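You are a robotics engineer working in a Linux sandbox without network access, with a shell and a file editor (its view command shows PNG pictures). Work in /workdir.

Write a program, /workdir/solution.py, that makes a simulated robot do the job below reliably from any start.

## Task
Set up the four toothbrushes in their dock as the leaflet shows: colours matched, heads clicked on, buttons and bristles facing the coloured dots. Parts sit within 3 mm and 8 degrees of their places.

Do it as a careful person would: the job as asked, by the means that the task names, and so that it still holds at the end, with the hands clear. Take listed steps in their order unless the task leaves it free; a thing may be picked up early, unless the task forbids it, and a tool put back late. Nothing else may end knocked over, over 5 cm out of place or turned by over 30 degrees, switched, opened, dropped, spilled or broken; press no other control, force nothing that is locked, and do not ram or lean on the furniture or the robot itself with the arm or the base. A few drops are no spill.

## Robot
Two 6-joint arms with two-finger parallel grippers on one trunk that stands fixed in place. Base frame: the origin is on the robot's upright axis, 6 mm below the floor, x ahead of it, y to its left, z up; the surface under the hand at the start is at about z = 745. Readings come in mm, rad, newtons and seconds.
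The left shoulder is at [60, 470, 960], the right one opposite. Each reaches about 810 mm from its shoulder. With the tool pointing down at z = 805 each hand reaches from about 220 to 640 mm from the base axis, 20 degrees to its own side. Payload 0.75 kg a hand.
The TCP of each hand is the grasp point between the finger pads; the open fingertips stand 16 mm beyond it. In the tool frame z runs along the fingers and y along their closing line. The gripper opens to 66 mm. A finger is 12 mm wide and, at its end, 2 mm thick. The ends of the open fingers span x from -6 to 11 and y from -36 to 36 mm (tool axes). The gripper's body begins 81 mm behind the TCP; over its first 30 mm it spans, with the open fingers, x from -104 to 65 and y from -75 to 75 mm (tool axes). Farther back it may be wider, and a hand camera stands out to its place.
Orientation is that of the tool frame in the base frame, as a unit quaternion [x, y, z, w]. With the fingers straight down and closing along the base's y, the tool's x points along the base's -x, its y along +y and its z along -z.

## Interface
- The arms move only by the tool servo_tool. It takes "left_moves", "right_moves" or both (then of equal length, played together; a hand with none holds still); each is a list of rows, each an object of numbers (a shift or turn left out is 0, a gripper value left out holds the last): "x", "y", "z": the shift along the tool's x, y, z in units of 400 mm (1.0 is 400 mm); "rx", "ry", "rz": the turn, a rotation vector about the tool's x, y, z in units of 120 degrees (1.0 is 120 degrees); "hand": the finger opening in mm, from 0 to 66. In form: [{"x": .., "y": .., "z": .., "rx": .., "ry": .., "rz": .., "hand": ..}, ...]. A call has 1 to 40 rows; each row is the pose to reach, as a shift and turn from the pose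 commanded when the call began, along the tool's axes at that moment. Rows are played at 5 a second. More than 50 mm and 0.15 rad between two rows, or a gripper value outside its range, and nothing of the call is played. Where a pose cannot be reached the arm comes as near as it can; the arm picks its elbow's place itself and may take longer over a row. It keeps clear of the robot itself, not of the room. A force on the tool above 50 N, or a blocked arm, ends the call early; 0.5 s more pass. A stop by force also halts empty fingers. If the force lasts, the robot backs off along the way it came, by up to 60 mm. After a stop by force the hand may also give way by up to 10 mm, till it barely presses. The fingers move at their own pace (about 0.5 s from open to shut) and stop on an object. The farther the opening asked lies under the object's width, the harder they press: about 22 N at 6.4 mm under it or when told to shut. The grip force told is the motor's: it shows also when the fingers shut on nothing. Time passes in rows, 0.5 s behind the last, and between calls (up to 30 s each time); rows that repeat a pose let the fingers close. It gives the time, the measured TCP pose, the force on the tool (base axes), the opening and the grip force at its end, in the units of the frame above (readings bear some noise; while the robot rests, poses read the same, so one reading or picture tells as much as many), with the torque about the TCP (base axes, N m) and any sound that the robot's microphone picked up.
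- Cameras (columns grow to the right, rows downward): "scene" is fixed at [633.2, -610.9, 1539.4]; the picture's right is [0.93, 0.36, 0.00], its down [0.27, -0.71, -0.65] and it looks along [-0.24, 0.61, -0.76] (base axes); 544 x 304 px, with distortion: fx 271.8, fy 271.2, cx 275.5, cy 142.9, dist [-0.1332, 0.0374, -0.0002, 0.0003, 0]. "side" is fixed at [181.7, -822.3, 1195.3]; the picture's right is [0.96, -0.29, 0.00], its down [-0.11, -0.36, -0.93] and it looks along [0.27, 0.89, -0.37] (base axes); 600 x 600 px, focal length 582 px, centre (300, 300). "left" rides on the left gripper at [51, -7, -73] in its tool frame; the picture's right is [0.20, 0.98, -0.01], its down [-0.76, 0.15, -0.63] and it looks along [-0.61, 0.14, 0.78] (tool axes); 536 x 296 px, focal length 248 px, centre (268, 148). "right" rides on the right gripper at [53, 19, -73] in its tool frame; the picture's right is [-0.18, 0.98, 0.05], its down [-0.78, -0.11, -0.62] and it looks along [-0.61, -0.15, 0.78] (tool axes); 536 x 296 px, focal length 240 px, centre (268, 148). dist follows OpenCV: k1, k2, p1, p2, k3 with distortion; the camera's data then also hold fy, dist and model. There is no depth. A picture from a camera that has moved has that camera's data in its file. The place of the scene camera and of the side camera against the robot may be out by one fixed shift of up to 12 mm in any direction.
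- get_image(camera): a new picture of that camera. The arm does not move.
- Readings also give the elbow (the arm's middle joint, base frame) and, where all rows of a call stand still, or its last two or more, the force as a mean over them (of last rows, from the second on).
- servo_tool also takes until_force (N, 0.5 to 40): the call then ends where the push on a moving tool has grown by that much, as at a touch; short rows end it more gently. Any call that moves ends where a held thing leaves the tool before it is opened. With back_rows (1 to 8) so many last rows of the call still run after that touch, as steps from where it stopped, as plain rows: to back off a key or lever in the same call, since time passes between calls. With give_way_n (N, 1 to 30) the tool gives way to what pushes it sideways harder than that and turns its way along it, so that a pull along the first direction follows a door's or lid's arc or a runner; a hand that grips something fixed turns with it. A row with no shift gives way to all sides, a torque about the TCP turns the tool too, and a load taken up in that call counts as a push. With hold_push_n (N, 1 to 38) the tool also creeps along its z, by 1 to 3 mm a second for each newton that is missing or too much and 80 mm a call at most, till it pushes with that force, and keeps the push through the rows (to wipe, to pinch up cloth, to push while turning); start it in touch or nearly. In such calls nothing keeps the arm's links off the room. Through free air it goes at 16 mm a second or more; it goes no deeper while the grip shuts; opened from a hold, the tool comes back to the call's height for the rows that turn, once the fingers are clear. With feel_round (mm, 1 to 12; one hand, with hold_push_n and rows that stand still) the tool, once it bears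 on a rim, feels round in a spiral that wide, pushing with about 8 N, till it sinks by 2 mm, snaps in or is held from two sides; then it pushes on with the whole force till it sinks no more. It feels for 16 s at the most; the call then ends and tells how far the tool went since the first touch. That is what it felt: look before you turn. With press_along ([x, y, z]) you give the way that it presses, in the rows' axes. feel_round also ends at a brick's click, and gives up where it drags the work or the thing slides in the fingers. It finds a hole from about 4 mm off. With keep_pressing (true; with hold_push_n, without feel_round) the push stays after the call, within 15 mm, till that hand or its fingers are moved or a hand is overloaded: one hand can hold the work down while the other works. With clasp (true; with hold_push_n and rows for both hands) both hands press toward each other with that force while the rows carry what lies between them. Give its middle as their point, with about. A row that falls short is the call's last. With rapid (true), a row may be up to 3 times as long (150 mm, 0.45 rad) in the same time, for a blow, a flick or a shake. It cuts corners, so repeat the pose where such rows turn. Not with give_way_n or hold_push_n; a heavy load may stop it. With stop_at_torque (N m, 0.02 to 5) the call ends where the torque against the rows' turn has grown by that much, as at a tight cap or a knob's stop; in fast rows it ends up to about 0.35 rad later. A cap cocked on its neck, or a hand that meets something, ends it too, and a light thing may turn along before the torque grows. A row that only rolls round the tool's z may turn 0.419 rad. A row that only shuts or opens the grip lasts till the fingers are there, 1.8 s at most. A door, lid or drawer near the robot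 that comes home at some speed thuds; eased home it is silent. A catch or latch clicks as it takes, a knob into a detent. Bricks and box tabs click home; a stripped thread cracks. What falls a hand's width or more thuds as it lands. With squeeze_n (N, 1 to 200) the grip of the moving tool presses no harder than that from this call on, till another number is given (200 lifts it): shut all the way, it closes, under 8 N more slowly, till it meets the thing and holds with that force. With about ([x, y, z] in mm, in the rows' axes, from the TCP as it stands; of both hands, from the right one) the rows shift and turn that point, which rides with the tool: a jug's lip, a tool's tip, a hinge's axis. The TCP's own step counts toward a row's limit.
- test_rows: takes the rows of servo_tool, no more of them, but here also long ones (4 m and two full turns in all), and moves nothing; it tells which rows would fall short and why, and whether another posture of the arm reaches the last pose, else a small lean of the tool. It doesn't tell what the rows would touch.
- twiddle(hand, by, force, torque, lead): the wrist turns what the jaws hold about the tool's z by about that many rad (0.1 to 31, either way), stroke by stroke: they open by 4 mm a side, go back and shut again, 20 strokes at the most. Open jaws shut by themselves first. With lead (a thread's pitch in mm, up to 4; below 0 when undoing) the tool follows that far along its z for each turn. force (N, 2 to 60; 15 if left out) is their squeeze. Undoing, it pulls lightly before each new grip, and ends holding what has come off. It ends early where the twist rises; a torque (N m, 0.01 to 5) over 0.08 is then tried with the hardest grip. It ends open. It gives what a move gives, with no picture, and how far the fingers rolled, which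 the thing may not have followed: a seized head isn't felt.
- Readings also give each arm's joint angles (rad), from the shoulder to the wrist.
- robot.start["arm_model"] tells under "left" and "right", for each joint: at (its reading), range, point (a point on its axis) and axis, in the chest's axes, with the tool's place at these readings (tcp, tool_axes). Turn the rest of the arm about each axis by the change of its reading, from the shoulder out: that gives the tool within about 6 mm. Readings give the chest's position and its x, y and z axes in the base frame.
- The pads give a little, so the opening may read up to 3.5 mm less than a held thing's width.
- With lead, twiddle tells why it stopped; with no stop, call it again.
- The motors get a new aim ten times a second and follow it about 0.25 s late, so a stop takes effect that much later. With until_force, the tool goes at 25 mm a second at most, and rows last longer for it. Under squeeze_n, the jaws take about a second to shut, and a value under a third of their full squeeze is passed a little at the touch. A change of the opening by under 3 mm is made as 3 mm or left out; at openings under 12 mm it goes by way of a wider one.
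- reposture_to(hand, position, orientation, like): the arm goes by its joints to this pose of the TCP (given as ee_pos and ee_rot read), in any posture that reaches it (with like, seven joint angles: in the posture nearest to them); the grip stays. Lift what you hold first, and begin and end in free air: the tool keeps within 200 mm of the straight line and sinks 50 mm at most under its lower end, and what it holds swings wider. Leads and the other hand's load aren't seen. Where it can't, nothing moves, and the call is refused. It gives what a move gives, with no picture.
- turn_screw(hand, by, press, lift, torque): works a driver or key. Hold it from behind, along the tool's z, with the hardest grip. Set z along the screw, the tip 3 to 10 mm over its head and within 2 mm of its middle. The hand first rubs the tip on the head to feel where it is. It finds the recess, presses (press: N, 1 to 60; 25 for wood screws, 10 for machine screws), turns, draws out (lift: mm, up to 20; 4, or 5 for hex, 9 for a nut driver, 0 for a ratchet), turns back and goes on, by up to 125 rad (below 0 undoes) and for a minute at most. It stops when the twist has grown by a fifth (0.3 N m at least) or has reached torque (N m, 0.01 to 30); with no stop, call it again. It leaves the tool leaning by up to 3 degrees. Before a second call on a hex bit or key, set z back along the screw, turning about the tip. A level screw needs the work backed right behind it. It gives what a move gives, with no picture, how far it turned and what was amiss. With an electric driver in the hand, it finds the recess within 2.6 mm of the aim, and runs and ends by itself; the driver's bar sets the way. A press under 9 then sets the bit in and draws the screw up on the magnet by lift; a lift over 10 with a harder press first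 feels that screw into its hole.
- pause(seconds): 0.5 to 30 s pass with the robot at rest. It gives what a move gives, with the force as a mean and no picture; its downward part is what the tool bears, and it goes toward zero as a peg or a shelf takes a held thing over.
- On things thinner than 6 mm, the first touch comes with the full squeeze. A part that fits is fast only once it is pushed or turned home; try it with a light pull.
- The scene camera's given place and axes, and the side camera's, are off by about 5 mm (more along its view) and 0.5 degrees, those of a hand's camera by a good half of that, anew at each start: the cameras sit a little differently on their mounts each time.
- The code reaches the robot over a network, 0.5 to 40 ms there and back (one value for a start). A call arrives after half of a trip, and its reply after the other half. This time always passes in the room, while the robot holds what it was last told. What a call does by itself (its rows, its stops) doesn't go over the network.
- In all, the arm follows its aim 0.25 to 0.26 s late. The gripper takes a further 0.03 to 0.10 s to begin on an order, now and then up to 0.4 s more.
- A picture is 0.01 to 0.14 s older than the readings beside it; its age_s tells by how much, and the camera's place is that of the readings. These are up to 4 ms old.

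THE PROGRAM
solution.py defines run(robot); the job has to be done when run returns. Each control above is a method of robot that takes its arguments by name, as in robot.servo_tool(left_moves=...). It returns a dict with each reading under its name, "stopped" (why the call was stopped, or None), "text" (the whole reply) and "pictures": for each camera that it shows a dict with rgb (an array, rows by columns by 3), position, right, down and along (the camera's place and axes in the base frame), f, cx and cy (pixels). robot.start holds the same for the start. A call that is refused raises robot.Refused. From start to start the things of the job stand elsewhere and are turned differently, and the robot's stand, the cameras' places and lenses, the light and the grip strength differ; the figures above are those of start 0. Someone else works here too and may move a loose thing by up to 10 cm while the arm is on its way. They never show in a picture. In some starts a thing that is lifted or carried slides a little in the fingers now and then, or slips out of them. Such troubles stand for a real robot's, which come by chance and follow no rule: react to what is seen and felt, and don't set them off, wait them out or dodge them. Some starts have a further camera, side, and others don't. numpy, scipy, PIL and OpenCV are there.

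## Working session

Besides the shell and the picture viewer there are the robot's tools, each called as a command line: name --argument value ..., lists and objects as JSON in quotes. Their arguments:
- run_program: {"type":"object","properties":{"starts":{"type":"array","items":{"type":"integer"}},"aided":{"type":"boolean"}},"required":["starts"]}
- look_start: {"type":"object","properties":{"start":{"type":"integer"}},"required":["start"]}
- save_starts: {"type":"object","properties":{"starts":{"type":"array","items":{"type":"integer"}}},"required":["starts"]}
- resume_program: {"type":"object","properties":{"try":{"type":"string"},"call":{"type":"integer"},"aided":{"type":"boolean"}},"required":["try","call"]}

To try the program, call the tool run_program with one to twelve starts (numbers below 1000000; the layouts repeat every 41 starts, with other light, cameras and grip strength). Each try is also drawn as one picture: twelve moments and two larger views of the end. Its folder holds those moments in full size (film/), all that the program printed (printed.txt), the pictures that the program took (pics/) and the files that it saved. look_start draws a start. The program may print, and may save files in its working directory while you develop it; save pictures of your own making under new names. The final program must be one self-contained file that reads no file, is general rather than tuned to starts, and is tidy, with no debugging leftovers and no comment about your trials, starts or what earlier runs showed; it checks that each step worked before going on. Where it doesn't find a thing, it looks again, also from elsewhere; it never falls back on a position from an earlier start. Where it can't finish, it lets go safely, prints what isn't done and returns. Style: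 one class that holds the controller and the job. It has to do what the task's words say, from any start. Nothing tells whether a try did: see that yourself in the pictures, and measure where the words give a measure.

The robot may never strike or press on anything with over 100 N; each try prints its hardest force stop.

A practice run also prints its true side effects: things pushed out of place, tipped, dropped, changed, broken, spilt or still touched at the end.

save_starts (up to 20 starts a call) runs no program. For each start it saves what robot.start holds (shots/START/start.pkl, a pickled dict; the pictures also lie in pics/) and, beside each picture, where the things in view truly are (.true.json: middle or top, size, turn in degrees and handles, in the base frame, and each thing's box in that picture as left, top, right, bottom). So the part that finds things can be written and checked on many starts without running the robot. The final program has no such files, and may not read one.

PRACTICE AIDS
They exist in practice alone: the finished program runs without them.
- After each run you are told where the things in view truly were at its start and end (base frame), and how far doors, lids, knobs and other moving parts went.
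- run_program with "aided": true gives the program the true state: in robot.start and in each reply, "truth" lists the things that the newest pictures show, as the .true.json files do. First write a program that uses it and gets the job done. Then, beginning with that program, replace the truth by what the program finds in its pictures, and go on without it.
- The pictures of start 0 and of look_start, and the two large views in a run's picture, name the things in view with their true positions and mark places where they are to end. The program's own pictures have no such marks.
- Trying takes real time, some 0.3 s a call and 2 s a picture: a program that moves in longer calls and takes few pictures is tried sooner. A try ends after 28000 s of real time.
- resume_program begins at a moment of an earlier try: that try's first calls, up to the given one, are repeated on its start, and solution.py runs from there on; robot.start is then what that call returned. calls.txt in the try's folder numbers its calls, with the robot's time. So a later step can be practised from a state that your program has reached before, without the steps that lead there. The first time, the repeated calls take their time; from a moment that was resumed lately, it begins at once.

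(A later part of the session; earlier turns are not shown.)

run_program --starts '[89,132,176,219,262,304,346,388,431,473,515,557]' --aided true

```text
start 89: the program ran to its end; ended at 1275 s after 580 calls; force stops 0; side effects: none; picture: runs/023_start89/film.png
truly, at the start (base frame, mm): toothbrush dock middle [426.0, 53.0, 762.0], turned -25.0 degrees; pink toothbrush handle middle [314.0, 379.0, 825.0], turned -80.0 degrees; pink marker ring middle [592.0, -76.0, 751.0], turned -177.0 degrees; blue toothbrush handle middle [502.0, 404.0, 825.0], turned 171.0 degrees; blue marker ring middle [333.0, -246.0, 751.0], turned -114.0 degrees; green toothbrush handle middle [503.0, 243.0, 825.0], turned -57.0 degrees; green marker ring middle [313.0, -393.0, 751.0], turned 143.0 degrees; purple toothbrush handle middle [642.0, 230.0, 825.0], turned -142.0 degrees; purple marker ring middle [258.0, -200.0, 751.0], turned 66.0 degrees; brush head middle [432.0, -97.0, 792.0], turned -101.0 degrees; brush head middle [436.0, -127.0, 792.0], turned -114.0 degrees; brush head middle [428.0, -180.0, 792.0], turned -103.0 degrees; brush head middle [415.0, -245.0, 792.0], turned -126.0 degrees; brush head holder middle [435.0, -175.0, 758.0], turned -96.0 degrees
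truly, at the end (base frame, mm): toothbrush dock middle [426.0, 53.0, 762.0], turned -25.0 degrees; pink toothbrush handle middle [339.0, 103.0, 836.0], turned -23.0 degrees; pink marker ring middle [339.0, 104.0, 889.0], turned -175.0 degrees; blue toothbrush handle middle [400.0, 75.0, 836.0], turned -23.0 degrees; blue marker ring middle [400.0, 75.0, 889.0], turned 5.0 degrees; green toothbrush handle middle [460.0, 46.0, 836.0], turned -23.0 degrees; green marker ring middle [460.0, 46.0, 889.0], turned -75.0 degrees; purple toothbrush handle middle [521.0, 18.0, 836.0], turned -25.0 degrees; brush head middle [399.0, 73.0, 931.0], turned -25.0 degrees; brush head middle [338.0, 101.0, 931.0], turned -25.0 degrees; brush head middle [459.0, 44.0, 931.0], turned -25.0 degrees; brush head middle [520.0, 16.0, 931.0], turned -26.0 degrees
All four toothbrushes are set up.
calls 580 pics 145 cpu 109

start 132: the program ran to its end; ended at 2306 s after 844 calls; force stops 0; side effects: none; picture: runs/023_start132/film.png
truly, at the start (base frame, mm): toothbrush dock middle [532.0, -37.0, 752.0], turned 13.0 degrees; pink toothbrush handle middle [398.0, 148.0, 817.0], turned -24.0 degrees; pink marker ring middle [315.0, -201.0, 741.0], turned 115.0 degrees; blue toothbrush handle middle [468.0, 319.0, 817.0], turned -125.0 degrees; blue marker ring middle [432.0, -291.0, 741.0], turned -113.0 degrees; green toothbrush handle middle [324.0, 120.0, 817.0], turned -86.0 degrees; green marker ring middle [477.0, -403.0, 741.0], turned -82.0 degrees; purple toothbrush handle middle [601.0, 319.0, 817.0], turned -123.0 degrees; purple marker ring middle [386.0, -271.0, 741.0], turned -154.0 degrees; brush head middle [574.0, -194.0, 783.0], turned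 -108.0 degrees; brush head middle [552.0, -252.0, 783.0], turned -87.0 degrees; brush head middle [572.0, -286.0, 783.0], turned -97.0 degrees; brush head middle [546.0, -342.0, 783.0], turned -111.0 degrees; brush head holder middle [564.0, -256.0, 749.0], turned -97.0 degrees; leaflet middle [813.0, -226.0, 868.0], turned -87.0 degrees
truly, at the end (base frame, mm): toothbrush dock middle [532.0, -37.0, 752.0], turned 13.0 degrees; pink toothbrush handle middle [430.0, -51.0, 828.0], turned 14.0 degrees; pink marker ring middle [316.0, -200.0, 746.0], turned -179.0 degrees; blue toothbrush handle middle [497.0, -37.0, 828.0], turned 13.0 degrees; blue marker ring middle [432.0, -291.0, 741.0], turned -113.0 degrees; green toothbrush handle middle [564.0, -21.0, 828.0], turned 13.0 degrees; green marker ring middle [477.0, -403.0, 741.0], turned -82.0 degrees; purple toothbrush handle middle [630.0, -5.0, 828.0], turned 14.0 degrees; purple marker ring middle [386.0, -272.0, 741.0], turned -155.0 degrees; brush head middle [574.0, -194.0, 783.0], turned -108.0 degrees; brush head middle [552.0, -252.0, 783.0], turned -87.0 degrees; brush head middle [572.0, -286.0, 783.0], turned -97.0 degrees; brush head middle [546.0, -342.0, 783.0], turned -111.0 degrees
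Not done: the ring of the pink toothbrush, the head of the pink toothbrush, the ring of the blue toothbrush, the head of the blue toothbrush, the ring of the green toothbrush, the head of the green toothbrush, the ring of the purple toothbrush, the head of the purple toothbrush.
calls 844 pics 149 cpu 141

start 176: the program ran to its end; ended at 1691 s after 753 calls; force stops 0; side effects: none; picture: runs/023_start176/film.png
truly, at the start (base frame, mm): toothbrush dock middle [481.0, 64.0, 762.0], turned 53.0 degrees; pink toothbrush handle middle [595.0, 288.0, 829.0], turned -86.0 degrees; pink marker ring middle [564.0, -399.0, 751.0], turned -121.0 degrees; blue toothbrush handle middle [469.0, 210.0, 829.0], turned -175.0 degrees; blue marker ring middle [647.0, -249.0, 751.0], turned 57.0 degrees; green toothbrush handle middle [405.0, 307.0, 829.0], turned -68.0 degrees; green marker ring middle [328.0, -143.0, 751.0], turned -76.0 degrees; purple toothbrush handle middle [408.0, 380.0, 829.0], turned -126.0 degrees; purple marker ring middle [339.0, -250.0, 751.0], turned -105.0 degrees; brush head middle [399.0, -189.0, 794.0], turned -53.0 degrees; brush head middle [432.0, -215.0, 794.0], turned -61.0 degrees; brush head middle [442.0, -284.0, 794.0], turned -75.0 degrees; brush head middle [483.0, -316.0, 794.0], turned -89.0 degrees; brush head holder middle [447.0, -261.0, 758.0], turned -65.0 degrees
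truly, at the end (base frame, mm): toothbrush dock middle [481.0, 64.0, 762.0], turned 53.0 degrees; pink toothbrush handle middle [410.0, -17.0, 841.0], turned 53.0 degrees; blue toothbrush handle middle [453.0, 40.0, 841.0], turned 54.0 degrees; blue marker ring middle [454.0, 40.0, 898.0], turned 108.0 degrees; green toothbrush handle middle [495.0, 98.0, 841.0], turned 55.0 degrees; green marker ring middle [495.0, 98.0, 898.0], turned -122.0 degrees; purple toothbrush handle middle [539.0, 156.0, 841.0], turned 45.0 degrees; purple marker ring middle [539.0, 156.0, 898.0], turned 14.0 degrees; brush head middle [455.0, 39.0, 943.0], turned 53.0 degrees; brush head middle [412.0, -19.0, 943.0], turned 53.0 degrees; brush head middle [497.0, 97.0, 944.0], turned 53.0 degrees; brush head middle [541.0, 155.0, 943.0], turned 57.0 degrees; brush head holder middle [447.0, -261.0, 758.0], turned -65.0 degrees
Not done: the handle of the purple toothbrush.
calls 753 pics 209 cpu 125

start 219: the program ran to its end; ended at 1850 s after 669 calls; force stops 0; side effects: none; picture: runs/023_start219/film.png
truly, at the start (base frame, mm): toothbrush dock middle [406.0, 95.0, 754.0], turned 102.0 degrees; pink toothbrush handle middle [581.0, 305.0, 813.0], turned -70.0 degrees; pink marker ring middle [591.0, -40.0, 743.0], turned -14.0 degrees; blue toothbrush handle middle [264.0, 364.0, 813.0], turned -70.0 degrees; blue marker ring middle [328.0, 19.0, 743.0], turned 111.0 degrees; green toothbrush handle middle [321.0, 317.0, 813.0], turned -78.0 degrees; green marker ring middle [317.0, -87.0, 743.0], turned -12.0 degrees; purple toothbrush handle middle [431.0, 445.0, 813.0], turned -118.0 degrees; purple marker ring middle [552.0, -75.0, 743.0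], turned 173.0 degrees; brush head middle [467.0, -132.0, 784.0], turned -76.0 degrees; brush head middle [438.0, -171.0, 784.0], turned -88.0 degrees; brush head middle [432.0, -220.0, 784.0], turned -100.0 degrees; brush head middle [472.0, -259.0, 784.0], turned -73.0 degrees; brush head holder middle [458.0, -193.0, 752.0], turned -92.0 degrees
truly, at the end (base frame, mm): toothbrush dock middle [407.0, 95.0, 754.0], turned 102.0 degrees; pink toothbrush handle middle [419.0, 0.0, 823.0], turned 102.0 degrees; pink marker ring middle [418.0, 0.0, 874.0], turned -57.0 degrees; blue toothbrush handle middle [262.0, 364.0, 813.0], turned -70.0 degrees; blue marker ring middle [328.0, 19.0, 743.0], turned 111.0 degrees; green toothbrush handle middle [319.0, 317.0, 813.0], turned -77.0 degrees; green marker ring middle [317.0, -87.0, 743.0], turned -12.0 degrees; purple toothbrush handle middle [433.0, 444.0, 813.0], turned -113.0 degrees; purple marker ring middle [552.0, -75.0, 743.0], turned 173.0 degrees; brush head middle [467.0, -132.0, 784.0], turned -76.0 degrees; brush head middle [438.0, -171.0, 784.0], turned -88.0 degrees; brush head middle [432.0, -220.0, 784.0], turned -100.0 degrees; brush head middle [420.0, 0.0, 913.0], turned 102.0 degrees
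Not done: the handle of the blue toothbrush, the ring of the blue toothbrush, the head of the blue toothbrush, the handle of the green toothbrush, the ring of the green toothbrush, the head of the green toothbrush, the handle of the purple toothbrush, the ring of the purple toothbrush, the head of the purple toothbrush.
calls 669 pics 111 cpu 135

start 262: the program ran to its end; ended at 1276 s after 582 calls; force stops 0; side effects: none; picture: runs/023_start262/film.png
truly, at the start (base frame, mm): toothbrush dock middle [479.0, 5.0, 757.0], turned 139.0 degrees; pink toothbrush handle middle [271.0, 284.0, 819.0], turned -56.0 degrees; pink marker ring middle [424.0, -230.0, 747.0], turned -149.0 degrees; blue toothbrush handle middle [326.0, 174.0, 819.0], turned -135.0 degrees; blue marker ring middle [391.0, -176.0, 747.0], turned -105.0 degrees; green toothbrush handle middle [561.0, 342.0, 819.0], turned -108.0 degrees; green marker ring middle [377.0, -289.0, 747.0], turned 162.0 degrees; purple toothbrush handle middle [522.0, 285.0, 819.0], turned -112.0 degrees; purple marker ring middle [328.0, -327.0, 747.0], turned 10.0 degrees; brush head middle [567.0, -188.0, 787.0], turned -116.0 degrees; brush head middle [550.0, -266.0, 787.0], turned -103.0 degrees; brush head middle [532.0, -304.0, 787.0], turned -105.0 degrees; brush head middle [524.0, -338.0, 787.0], turned -85.0 degrees; brush head holder middle [539.0, -270.0, 754.0], turned -107.0 degrees; leaflet middle [779.0, -123.0, 874.0], turned -90.0 degrees
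truly, at the end (base frame, mm): toothbrush dock middle [479.0, 5.0, 757.0], turned 139.0 degrees; pink toothbrush handle middle [547.0, -66.0, 830.0], turned 138.0 degrees; pink marker ring middle [547.0, -66.0, 882.0], turned 109.0 degrees; blue toothbrush handle middle [498.0, -22.0, 830.0], turned 139.0 degrees; blue marker ring middle [498.0, -22.0, 882.0], turned 118.0 degrees; green toothbrush handle middle [449.0, 20.0, 830.0], turned 139.0 degrees; green marker ring middle [450.0, 20.0, 882.0], turned 120.0 degrees; purple toothbrush handle middle [399.0, 64.0, 830.0], turned 138.0 degrees; purple marker ring middle [399.0, 65.0, 882.0], turned -47.0 degrees; brush head middle [400.0, 66.0, 924.0], turned 136.0 degrees; brush head middle [450.0, 21.0, 924.0], turned 137.0 degrees; brush head middle [500.0, -21.0, 924.0], turned 138.0 degrees; brush head middle [548.0, -64.0, 924.0], turned 138.0 degrees
All four toothbrushes are set up.
calls 582 pics 144 cpu 104

start 304: the program ran to its end; ended at 1087 s after 524 calls; force stops 0; side effects: none; picture: runs/023_start304/film.png
truly, at the start (base frame, mm): toothbrush dock middle [503.0, -6.0, 758.0], turned -44.0 degrees; pink toothbrush handle middle [602.0, 191.0, 817.0], turned -40.0 degrees; pink marker ring middle [311.0, -131.0, 748.0], turned 151.0 degrees; blue toothbrush handle middle [474.0, 467.0, 817.0], turned -130.0 degrees; blue marker ring middle [385.0, -198.0, 748.0], turned 17.0 degrees; green toothbrush handle middle [361.0, 324.0, 817.0], turned -57.0 degrees; green marker ring middle [438.0, -168.0, 748.0], turned -130.0 degrees; purple toothbrush handle middle [452.0, 398.0, 817.0], turned -94.0 degrees; purple marker ring middle [320.0, -71.0, 748.0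], turned 46.0 degrees; brush head middle [533.0, -177.0, 787.0], turned -96.0 degrees; brush head middle [552.0, -226.0, 787.0], turned -78.0 degrees; brush head middle [582.0, -265.0, 787.0], turned -71.0 degrees; brush head middle [591.0, -313.0, 787.0], turned -50.0 degrees; brush head holder middle [563.0, -260.0, 756.0], turned -66.0 degrees
truly, at the end (base frame, mm): toothbrush dock middle [503.0, -6.0, 758.0], turned -44.0 degrees; pink toothbrush handle middle [441.0, 64.0, 827.0], turned -44.0 degrees; pink marker ring middle [441.0, 64.0, 876.0], turned -84.0 degrees; blue toothbrush handle middle [486.0, 21.0, 827.0], turned -44.0 degrees; blue marker ring middle [486.0, 21.0, 876.0], turned -97.0 degrees; green toothbrush handle middle [531.0, -23.0, 827.0], turned -44.0 degrees; green marker ring middle [530.0, -23.0, 876.0], turned -31.0 degrees; purple toothbrush handle middle [574.0, -66.0, 827.0], turned -41.0 degrees; purple marker ring middle [575.0, -66.0, 876.0], turned 0.0 degrees; brush head middle [529.0, -24.0, 915.0], turned -44.0 degrees; brush head middle [485.0, 20.0, 915.0], turned -43.0 degrees; brush head middle [440.0, 62.0, 915.0], turned -45.0 degrees; brush head middle [573.0, -67.0, 915.0], turned -43.0 degrees
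All four toothbrushes are set up.
calls 524 pics 142 cpu 89

start 346: the program ran to its end; ended at 1235 s after 564 calls; force stops 0; side effects: none; picture: runs/023_start346/film.png
truly, at the start (base frame, mm): toothbrush dock middle [561.0, 72.0, 757.0], turned -20.0 degrees; pink toothbrush handle middle [571.0, 272.0, 816.0], turned -72.0 degrees; pink marker ring middle [347.0, -303.0, 747.0], turned -15.0 degrees; blue toothbrush handle middle [411.0, 255.0, 816.0], turned -146.0 degrees; blue marker ring middle [380.0, -190.0, 747.0], turned 51.0 degrees; green toothbrush handle middle [639.0, 340.0, 816.0], turned -107.0 degrees; green marker ring middle [328.0, 104.0, 747.0], turned 63.0 degrees; purple toothbrush handle middle [366.0, 169.0, 816.0], turned -132.0 degrees; purple marker ring middle [336.0, 31.0, 747.0], turned -137.0 degrees; brush head middle [469.0, -150.0, 787.0], turned -89.0 degrees; brush head middle [477.0, -185.0, 787.0], turned -89.0 degrees; brush head middle [497.0, -248.0, 787.0], turned -68.0 degrees; brush head middle [526.0, -259.0, 787.0], turned -76.0 degrees; brush head holder middle [497.0, -194.0, 756.0], turned -74.0 degrees
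truly, at the end (base frame, mm): toothbrush dock middle [563.0, 73.0, 757.0], turned -20.0 degrees; pink toothbrush handle middle [477.0, 111.0, 827.0], turned -19.0 degrees; pink marker ring middle [477.0, 112.0, 877.0], turned -56.0 degrees; blue toothbrush handle middle [536.0, 91.0, 827.0], turned -20.0 degrees; blue marker ring middle [536.0, 91.0, 877.0], turned 152.0 degrees; green toothbrush handle middle [596.0, 70.0, 827.0], turned -21.0 degrees; purple toothbrush handle middle [655.0, 49.0, 827.0], turned -19.0 degrees; brush head middle [596.0, 68.0, 917.0], turned -20.0 degrees; brush head middle [535.0, 89.0, 917.0], turned -19.0 degrees; brush head middle [476.0, 109.0, 917.0], turned -19.0 degrees; brush head middle [655.0, 47.0, 917.0], turned -18.0 degrees
All four toothbrushes are set up.
calls 564 pics 144 cpu 100

start 388: the program ran to its end; ended at 1222 s after 591 calls; force stops 0; side effects: none; picture: runs/023_start388/film.png
truly, at the start (base frame, mm): toothbrush dock middle [553.0, 119.0, 748.0], turned 3.0 degrees; pink toothbrush handle middle [280.0, 179.0, 808.0], turned -43.0 degrees; pink marker ring middle [561.0, -176.0, 738.0], turned -106.0 degrees; blue toothbrush handle middle [431.0, 336.0, 808.0], turned -119.0 degrees; blue marker ring middle [474.0, -180.0, 738.0], turned 168.0 degrees; green toothbrush handle middle [434.0, 228.0, 808.0], turned -82.0 degrees; green marker ring middle [630.0, -176.0, 738.0], turned -68.0 degrees; purple toothbrush handle middle [549.0, 263.0, 808.0], turned -98.0 degrees; purple marker ring middle [398.0, -108.0, 738.0], turned -4.0 degrees; brush head middle [403.0, -240.0, 777.0], turned -74.0 degrees; brush head middle [417.0, -280.0, 777.0], turned -33.0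 degrees; brush head middle [464.0, -305.0, 777.0], turned -72.0 degrees; brush head middle [479.0, -356.0, 777.0], turned -71.0 degrees; brush head holder middle [443.0, -296.0, 745.0], turned -67.0 degrees
truly, at the end (base frame, mm): toothbrush dock middle [554.0, 119.0, 748.0], turned 3.0 degrees; pink toothbrush handle middle [458.0, 122.0, 818.0], turned 3.0 degrees; pink marker ring middle [458.0, 122.0, 869.0], turned -50.0 degrees; blue toothbrush handle middle [521.0, 125.0, 818.0], turned 4.0 degrees; blue marker ring middle [521.0, 125.0, 869.0], turned -93.0 degrees; green toothbrush handle middle [586.0, 129.0, 818.0], turned 4.0 degrees; green marker ring middle [586.0, 129.0, 869.0], turned -135.0 degrees; purple toothbrush handle middle [648.0, 132.0, 818.0], turned 3.0 degrees; purple marker ring middle [648.0, 132.0, 869.0], turned 26.0 degrees; brush head middle [521.0, 123.0, 909.0], turned 2.0 degrees; brush head middle [458.0, 120.0, 909.0], turned 1.0 degrees; brush head middle [649.0, 130.0, 910.0], turned 4.0 degrees; brush head middle [586.0, 126.0, 909.0], turned 6.0 degrees; brush head holder middle [443.0, -296.0, 745.0], turned -67.0 degrees
All four toothbrushes are set up.
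calls 591 pics 156 cpu 105

start 431: the program ran to its end; ended at 1907 s after 721 calls; force stops 1, the hardest at 55 N; side effects: none; picture: runs/023_start431/film.png
truly, at the start (base frame, mm): toothbrush dock middle [487.0, 63.0, 754.0], turned -161.0 degrees; pink toothbrush handle middle [510.0, 235.0, 815.0], turned -89.0 degrees; pink marker ring middle [436.0, -110.0, 743.0], turned -53.0 degrees; blue toothbrush handle middle [711.0, 286.0, 815.0], turned -132.0 degrees; blue marker ring middle [473.0, 222.0, 743.0], turned -141.0 degrees; green toothbrush handle middle [683.0, 361.0, 815.0], turned -80.0 degrees; green marker ring middle [347.0, -120.0, 743.0], turned -50.0 degrees; purple toothbrush handle middle [511.0, 279.0, 815.0], turned -50.0 degrees; purple marker ring middle [444.0, -249.0, 743.0], turned 22.0 degrees; brush head middle [611.0, -147.0, 784.0], turned -93.0 degrees; brush head middle [643.0, -168.0, 784.0], turned -79.0 degrees; brush head middle [613.0, -249.0, 784.0], turned -107.0 degrees; brush head middle [626.0, -305.0, 784.0], turned -101.0 degrees; brush head holder middle [630.0, -207.0, 752.0], turned -88.0 degrees
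truly, at the end (base frame, mm): toothbrush dock middle [464.0, 3.0, 754.0], turned -145.0 degrees; pink toothbrush handle middle [550.0, 53.0, 826.0], turned -145.0 degrees; pink marker ring middle [550.0, 54.0, 878.0], turned -116.0 degrees; blue toothbrush handle middle [496.0, 15.0, 826.0], turned -143.0 degrees; blue marker ring middle [473.0, 222.0, 743.0], turned -141.0 degrees; green toothbrush handle middle [442.0, -21.0, 826.0], turned -146.0 degrees; green marker ring middle [443.0, -21.0, 878.0], turned -116.0 degrees; purple toothbrush handle middle [511.0, 279.0, 815.0], turned -50.0 degrees; purple marker ring middle [444.0, -249.0, 743.0], turned 22.0 degrees; brush head middle [611.0, -147.0, 784.0], turned -93.0 degrees; brush head middle [643.0, -168.0, 784.0], turned -79.0 degrees; brush head middle [441.0, -20.0, 919.0], turned -149.0 degrees; brush head middle [548.0, 55.0, 919.0], turned -141.0 degrees
Not done: the ring of the blue toothbrush, the head of the blue toothbrush, the handle of the purple toothbrush, the ring of the purple toothbrush, the head of the purple toothbrush.
calls 721 pics 157 cpu 256

start 473: the program ran to its end; ended at 1299 s after 614 calls; force stops 0; side effects: none; picture: runs/023_start473/film.png
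truly, at the start (base frame, mm): toothbrush dock middle [448.0, 204.0, 765.0], turned -6.0 degrees; pink toothbrush handle middle [513.0, 362.0, 830.0], turned -33.0 degrees; pink marker ring middle [490.0, -41.0, 753.0], turned -162.0 degrees; blue toothbrush handle middle [347.0, 502.0, 830.0], turned -108.0 degrees; blue marker ring middle [453.0, 130.0, 753.0], turned 91.0 degrees; green toothbrush handle middle [327.0, 352.0, 830.0], turned -73.0 degrees; green marker ring middle [470.0, -320.0, 753.0], turned -157.0 degrees; purple toothbrush handle middle [302.0, 393.0, 830.0], turned -60.0 degrees; purple marker ring middle [405.0, -39.0, 753.0], turned -146.0 degrees; brush head middle [525.0, -142.0, 797.0], turned -107.0 degrees; brush head middle [517.0, -185.0, 797.0], turned -96.0 degrees; brush head middle [518.0, -231.0, 797.0], turned -106.0 degrees; brush head middle [542.0, -273.0, 797.0], turned -85.0 degrees; brush head holder middle [535.0, -227.0, 761.0], turned -88.0 degrees; leaflet middle [688.0, -126.0, 888.0], turned -87.0 degrees
truly, at the end (base frame, mm): toothbrush dock middle [448.0, 204.0, 765.0], turned -6.0 degrees; pink toothbrush handle middle [345.0, 224.0, 842.0], turned -6.0 degrees; blue toothbrush handle middle [414.0, 216.0, 842.0], turned -4.0 degrees; blue marker ring middle [414.0, 216.0, 897.0], turned 77.0 degrees; green toothbrush handle middle [483.0, 209.0, 842.0], turned -5.0 degrees; green marker ring middle [484.0, 209.0, 897.0], turned -43.0 degrees; purple toothbrush handle middle [554.0, 201.0, 842.0], turned -6.0 degrees; purple marker ring middle [554.0, 201.0, 897.0], turned -79.0 degrees; brush head middle [413.0, 214.0, 942.0], turned -5.0 degrees; brush head middle [345.0, 222.0, 942.0], turned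 -7.0 degrees; brush head middle [483.0, 207.0, 942.0], turned -5.0 degrees; brush head middle [554.0, 199.0, 942.0], turned -6.0 degrees
All four toothbrushes are set up.
calls 614 pics 152 cpu 110

start 515: the program ran to its end; ended at 568 s after 335 calls; force stops 1, the hardest at 50 N; side effects: none; picture: runs/023_start515/film.png
truly, at the start (base frame, mm): toothbrush dock middle [459.0, 0.0, 753.0], turned 105.0 degrees; pink toothbrush handle middle [632.0, 134.0, 818.0], turned -47.0 degrees; pink marker ring middle [363.0, -162.0, 741.0], turned 77.0 degrees; blue toothbrush handle middle [316.0, 121.0, 818.0], turned -161.0 degrees; blue marker ring middle [411.0, -442.0, 741.0], turned 100.0 degrees; green toothbrush handle middle [497.0, 304.0, 818.0], turned -53.0 degrees; green marker ring middle [601.0, -331.0, 741.0], turned 130.0 degrees; purple toothbrush handle middle [579.0, 233.0, 818.0], turned -112.0 degrees; purple marker ring middle [419.0, -273.0, 741.0], turned -164.0 degrees; brush head middle [555.0, -224.0, 784.0], turned -106.0 degrees; brush head middle [513.0, -258.0, 784.0], turned -117.0 degrees; brush head middle [501.0, -300.0, 784.0], turned -102.0 degrees; brush head middle [483.0, -343.0, 784.0], turned -102.0 degrees; brush head holder middle [530.0, -275.0, 748.0], turned -110.0 degrees
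truly, at the end (base frame, mm): toothbrush dock middle [459.0, -1.0, 753.0], turned 105.0 degrees; pink toothbrush handle middle [632.0, 134.0, 818.0], turned -47.0 degrees; pink marker ring middle [363.0, -162.0, 741.0], turned 77.0 degrees; blue toothbrush handle middle [463.0, -44.0, 831.0], turned 102.0 degrees; blue marker ring middle [411.0, -442.0, 741.0], turned 100.0 degrees; green toothbrush handle middle [451.0, -3.0, 833.0], turned 129.0 degrees; green marker ring middle [601.0, -331.0, 741.0], turned 130.0 degrees; purple toothbrush handle middle [579.0, 233.0, 818.0], turned -112.0 degrees; purple marker ring middle [419.0, -273.0, 741.0], turned -164.0 degrees; brush head middle [555.0, -224.0, 784.0], turned -106.0 degrees; brush head middle [513.0, -258.0, 784.0], turned -117.0 degrees; brush head middle [501.0, -300.0, 784.0], turned -102.0 degrees; brush head middle [483.0, -343.0, 784.0], turned -102.0 degrees; brush head holder middle [530.0, -275.0, 748.0], turned -110.0 degrees
Not done: the handle of the pink toothbrush, the ring of the pink toothbrush, the head of the pink toothbrush, the ring of the blue toothbrush, the head of the blue toothbrush, the handle of the green toothbrush, the ring of the green toothbrush, the head of the green toothbrush, the handle of the purple toothbrush, the ring of the purple toothbrush, the head of the purple toothbrush.
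calls 335 pics 48 cpu 138

start 557: the program ran to its end; ended at 1183 s after 536 calls; force stops 0; side effects: none; picture: runs/023_start557/film.png
truly, at the start (base frame, mm): toothbrush dock middle [410.0, 52.0, 763.0], turned -6.0 degrees; pink toothbrush handle middle [318.0, 172.0, 822.0], turned -102.0 degrees; pink marker ring middle [342.0, -172.0, 753.0], turned 68.0 degrees; blue toothbrush handle middle [549.0, 224.0, 822.0], turned -95.0 degrees; blue marker ring middle [307.0, -254.0, 753.0], turned -40.0 degrees; green toothbrush handle middle [319.0, 295.0, 822.0], turned -79.0 degrees; green marker ring middle [469.0, -32.0, 753.0], turned 146.0 degrees; purple toothbrush handle middle [477.0, 221.0, 822.0], turned -106.0 degrees; purple marker ring middle [309.0, -294.0, 753.0], turned 91.0 degrees; brush head middle [489.0, -121.0, 792.0], turned -64.0 degrees; brush head middle [499.0, -146.0, 792.0], turned -76.0 degrees; brush head middle [542.0, -193.0, 792.0], turned -47.0 degrees; brush head middle [540.0, -250.0, 792.0], turned -63.0 degrees; brush head holder middle [532.0, -183.0, 761.0], turned -64.0 degrees
truly, at the end (base frame, mm): toothbrush dock middle [410.0, 52.0, 763.0], turned -5.0 degrees; pink toothbrush handle middle [318.0, 69.0, 832.0], turned -4.0 degrees; pink marker ring middle [319.0, 69.0, 881.0], turned -26.0 degrees; blue toothbrush handle middle [379.0, 63.0, 832.0], turned -5.0 degrees; blue marker ring middle [380.0, 63.0, 881.0], turned -114.0 degrees; green toothbrush handle middle [442.0, 56.0, 832.0], turned -4.0 degrees; green marker ring middle [442.0, 55.0, 881.0], turned -170.0 degrees; purple toothbrush handle middle [504.0, 51.0, 832.0], turned -4.0 degrees; purple marker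 ring middle [504.0, 51.0, 881.0], turned 50.0 degrees; brush head middle [379.0, 60.0, 921.0], turned -5.0 degrees; brush head middle [318.0, 67.0, 921.0], turned -6.0 degrees; brush head middle [442.0, 54.0, 921.0], turned -6.0 degrees; brush head middle [503.0, 49.0, 921.0], turned -5.0 degrees
All four toothbrushes are set up.
calls 536 pics 139 cpu 110
```

```bash
cd /workdir && ls && wc -l src/*
```

```text
a1.py
a10.py
a11.py
a12.py
a13.py
a2.py
a3.py
a4.py
a5.py
a6.py
a7.py
a8.py
a9.py
b1.py
b2.py
b3.py
b4.py
build.sh
c1.py
c2.py
c3.py
c4.py
c5.py
c6.py
cal_dev.py
d1.py
d2.py
d3.py
d4.py
d5.py
d6.py
d7.py
d8.py
d9.py
dev.sh
dev2.py
dev3.py
dry.py
e1.py
e10.py
e2.py
e3.py
e4.py
e5.py
e6.py
e7.py
e8.py
e9.py
ed.py
ev.sh
f1.py
f2.py
f3.py
f4.py
f5.py
f6.py
f7.py
f8.py
f9.py
g1.py
g2.py
g3.py
g4.py
g5.py
g6.py
g7.py
g8.py
g9.py
kin.py
lg.py
lt.sh
main.py
off.py
pics
runs
shots
solution.py
src
start0
tail.py
tmp
util.py
x1.py
x2.py
   361 src/p1.py
    40 src/p1b.py
    79 src/p1c.py
   323 src/p2.py
   191 src/p2b.py
   191 src/p3.py
   297 src/p4.py
   363 src/p5.py
  1845 total
```

```bash
cd /workdir && cat src/p3*
```

```text
    # ---- Moving the arms ----

    def lead(self, hand, q, way):
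        """How far the command has to lead the joints for them to arrive at q, moving the given way."""
        _, _, elbow, wrist, _, _, tool = (frame[..., :1, 3] for frame in links(hand, q * (0, 1, 1, 1, 1, 1)))
        reach = (0.28 * elbow + 0.44 * wrist + (0.36 if self.held(hand) in self.handles else 0.28) * tool) / 400
        trim = np.where(way > 0, *self.trim[hand]) * abs(way)
        return SAG[0] + SAG[1] * reach + way * (FRICTION[0] + FRICTION[1] * reach) + trim

    def anchor(self, hand):
        """Commands the present pose outright, since rows only tell changes of the command."""
        q = self.joints(hand)
        q = q + self.lead(hand, q, 0 * q)
        self.command[hand] = links(hand, q)[-1]
        pose = shift(*SHOULDER[hand]) @ self.command[hand]
        self.reading = self.robot.reposture_to(hand=hand, position=pose[:3, 3].tolist(), like=np.insert(q, 2, 0).tolist(),
                                               orientation=Rotation.from_matrix(pose[:3, :3]).as_quat().tolist())

    def send(self, hand, poses, opening=None):
        """Plays commanded poses, with more rows between those that lie too far apart."""
        path = [self.command[hand]]
        for pose in poses:
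            step = untwist(inv(path[-1]) @ pose)
            count = int(max(norm(step[:3]) / 46, norm(step[3:]) / 0.125)) + 1
            path += list(path[-1] @ twist(np.linspace(0, step, count + 1)[1:]))
        for first in range(0, len(path) - 1, 40):
            piece = np.array(path[first:first + 41])
            rows = [{key: float(value / unit) for (key, unit), value in zip(ROW_UNITS.items(), change)}
                    for change in untwist(inv(piece[0]) @ piece[1:])]
            if opening is not None:
                rows[0]["hand"] = float(opening)
            self.reading = self.robot.servo_tool(**{hand + "_moves": rows})
            self.command[hand] = piece[-1]
            self.snap_heard |= "snap" in self.reading["text"]
            self.note("reply")  # DEV
            if self.reading["stopped"]:
                reason = self.reading["stopped"]
                if "left the tool" in reason and self.held(hand):
                    self.held(hand).snags = MOST_SNAGS
                self.anchor(hand)
                raise Setback(f"the {hand} arm was stopped ({reason})")

    def grip(self, hand, opening):
        """Opens or shuts the fingers and waits till they stand still."""
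        for _ in range(3):
            before = self.opening(hand)
            self.send(hand, np.array([self.command[hand]] * 3), opening)
            if min(abs(self.opening(hand) - opening), abs(self.opening(hand) - before)) < 1:
                break

    def follow(self, hand, path, extra=0.0):
        """Takes the joints along a path and lets them come to rest."""
        ways = [np.zeros(6)]
        for step in np.diff([self.joints(hand), *path], axis=0):
            ways.append(np.clip(ways[-1] + step / 0.001, -1, 1))
        commands = path + self.lead(hand, path, np.array(ways[1:])) + extra
        before = self.joints(hand)  # DEV
        self.send(hand, links(hand, np.vstack([commands, commands[[-1, -1]]]))[-1])
        self.note("follow", hand, before, path[-1], commands[-1], self.joints(hand), ways[-1], self.held(hand) in self.handles, np.any(extra))  # DEV
        return ways[-1]

    def swing(self, hand, goal):
        """Turns all joints evenly to the goal."""
        start = self.joints(hand)
        poses = links(hand, np.linspace(start, goal, 21))[-1]
        steps = untwist(inv(poses[:-1]) @ poses[1:])
        rows = 32 * max(norm(steps[:, :3], axis=1).max() / 34, norm(steps[:, 3:], axis=1).max() / 0.115)
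        pieces = int(rows / 32) + 1
        for end in np.linspace(start, goal, pieces + 1)[1:]:
            self.follow(hand, start + ease(int(rows / pieces) + 5) * (end - start))
            start = end
        self.trim[hand] *= 0.5

    def slide(self, hand, pose):
        """Moves the tool straight to a pose."""
        start = self.tool(hand)
        change = untwist(inv(start) @ pose)
        count = min(int(1 + np.sqrt(norm(change[:3])) + 25 * norm(change[3:])), 38)
        path = self.joints_for(hand, start @ twist(ease(count) * change))
        if joint_room(path).min() < -0.1:
            raise Setback(f"the {hand} arm can't reach that far")
        return path[-1], self.follow(hand, path)

    def settle(self, hand, pose, sideways, upward, point=(0, 0, 16)):
        """In free air, corrects the tool's pose till a point that rides on it is within these tolerances."""
        aim, beyond, misses = pose, np.zeros(3), []
        for attempt in range(12):
            goal, way = self.slide(hand, aim)
            error = goal - self.joints(hand)
            self.trim[hand] += LEARNING * np.clip(error, -0.007, 0.007) * [way > 0.9, way < -0.9]
            self.trim[hand] = np.clip(self.trim[hand], -0.012, 0.012)
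            miss = carry(pose, [point])[0] - carry(self.tool(hand), [point])[0]
            turned = norm(untwist(inv(pose) @ self.tool(hand))[3:])
            beyond = np.clip(0.35 * miss + 0.6 * beyond * (beyond * miss > 0), -1.5, 1.5)
            aim = shift(*beyond) @ (pose if turned > 0.6 * DEG else shift(*miss) @ self.tool(hand))
            self.note("step", hand, miss, error, way, attempt, goal, solve_arm(hand, self.command[hand]))  # DEV
            if norm(miss / (sideways, sideways, upward)) < 1 + attempt / 6:
                return
            misses.append(norm(miss))
            if attempt > 4 and min(misses[-4:]) > 4:
                raise Setback(f"something is in the way of the {hand} hand")

    # ---- Keeping clear ----

    def held(self, hand):
        return next((thing for thing in self.known() if thing.parent == hand), None)

    def beads(self, thing):
        return carry_beads(self.pose(thing), self.size * BEADS[thing.kind])

    def arm_beads(self, hand, q):
        elbow, wrist = (carry(self.shoulder(hand, self.state), frame[..., None, :3, 3]) for frame in links(hand, q)[2:4])
        points = elbow + np.linspace(0, 1, 7)[:, None] * (wrist - elbow)
        return np.concatenate([points, np.full(points.shape[:-1] + (1,), 52.0)], -1)

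    def whole_arm(self, hand, q):
        return np.vstack([self.arm_beads(hand, q), carry_beads(self.tool(hand, q), BEADS["hand"])])

    def obstacles(self, *left_out):
        """The beads of everything but the arms. A head is taken from between the board's pegs."""
        stand = carry_beads(shift(z=-self.state[TABLE]), BEADS["stand"])
        things = [self.beads(thing) for thing in self.known() if thing not in left_out]
        board = self.board - (0, 0, 12 * any(thing in self.heads for thing in left_out), 0)
        return np.vstack([stand, self.scenery, board, *things])

    def clearance(self, hand, q, opening, obstacles, load=None, floor=0.0):
        """For rows of joint angles, the least gap that the arm, hand and load leave to obstacles and table."""
        tools, jaws = self.tool(hand, q), solid(np.vstack([finger.corners for finger in fingers(opening)]))
        gaps = [body_gaps(tools, [jaws] + HAND_BODY, obstacles), bead_gaps(self.arm_beads(hand, q), obstacles),
                lowest(tools, HAND_BODY), lowest(tools, [jaws]) - floor]
        if load:
            beads = carry_beads(tools @ inv(self.tool(hand)), self.beads(load))
            gaps += [bead_gaps(beads, obstacles), (beads[..., 2] - beads[..., 3]).min(1) - floor]
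        return np.min(gaps, axis=0)

    def raised(self, hand, q):
        """Rows of joint angles that put the tool higher up, and perhaps nearer to the shoulder."""
        pose = self.tool(hand, q)
        inward = SHOULDER[hand][:2] - pose[:2, 3]
        q = self.joints_for(hand, np.array([shift(*inward / norm(inward) * back, up) @ pose
                                            for up, back in product((40, 90, 150, 220, 300), (0, 60, 160))]))
        return q[joint_room(q) > 0]

    def travel(self, hand, goal, opening=None):
        """Takes the arm to these joint angles by the shortest way that keeps well clear of everything."""
        if opening is not None and opening < self.opening(hand) - 3:
            self.grip(hand, opening)
        load = self.held(hand)
        obstacles = np.vstack([self.obstacles(load), self.whole_arm(OTHER[hand], self.joints(OTHER[hand]))])
        nodes = [self.joints(hand), goal]
        nodes = np.vstack([nodes, *(self.raised(hand, q) for q in nodes)])
        marks = np.hstack([self.tool(hand, nodes)[:, :3, 3], 80 * nodes])
        lengths = norm(marks[:, None] - marks, axis=2)
        ends = self.clearance(hand, nodes[:2], self.opening(hand), obstacles, load)
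        costs, shortfalls = lengths + 50, {}
        while True:
            previous, route = dijkstra(costs, indices=1, return_predecessors=True)[1], [0]
            while route[-1] != 1:
                route.append(previous[route[-1]])
            unchecked = [edge for edge in zip(route, route[1:]) if edge not in shortfalls]
            if not unchecked:
                break
            i, j = unchecked[0]
            path = np.linspace(nodes[i], nodes[j], int(3 + lengths[i, j] / 14))
            away = norm(self.tool(hand, path)[:, None, :3, 3] - marks[:2, :3], axis=2)
            wanted = np.minimum((ends - 1 + 0.15 * np.maximum(away - 20, 0)).min(1), 25)
            shortfalls[i, j] = max(0, (wanted - self.clearance(hand, path, self.opening(hand), obstacles, load)).max())
            costs[i, j] = costs[j, i] = costs[i, j] + 15 * shortfalls[i, j] ** 2
        self.note("travel", hand, len(route) - 1, len(shortfalls), ends, max(shortfalls[e] for e in zip(route, route[1:])))  # DEV
        if max(shortfalls[edge] for edge in zip(route, route[1:])) > 18:
            raise Setback(f"there is no free way for the {hand} arm")
        self.reaching[hand] = False
        for node in route[1:]:
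            self.swing(hand, nodes[node])
        if opening is not None and opening > self.opening(hand) + 3:
            self.grip(hand, opening)

    def rise(self, hand):
        """Lifts a hand above all parts, wherever they stand."""
        q = np.vstack([self.joints(hand), self.raised(hand, self.joints(hand))])
        high = lowest(self.tool(hand, q), fingers(66) + HAND_BODY) > 185
        if high.argmax():
            self.travel(hand, q[high.argmax()])

    def parking(self, hand):
        return self.joints_for(hand, mirrored(hand, *PARKED))

    def park(self, hand):
        if abs(self.parking(hand) - self.joints(hand)).max() > 0.12:
            self.travel(hand, self.parking(hand))
```

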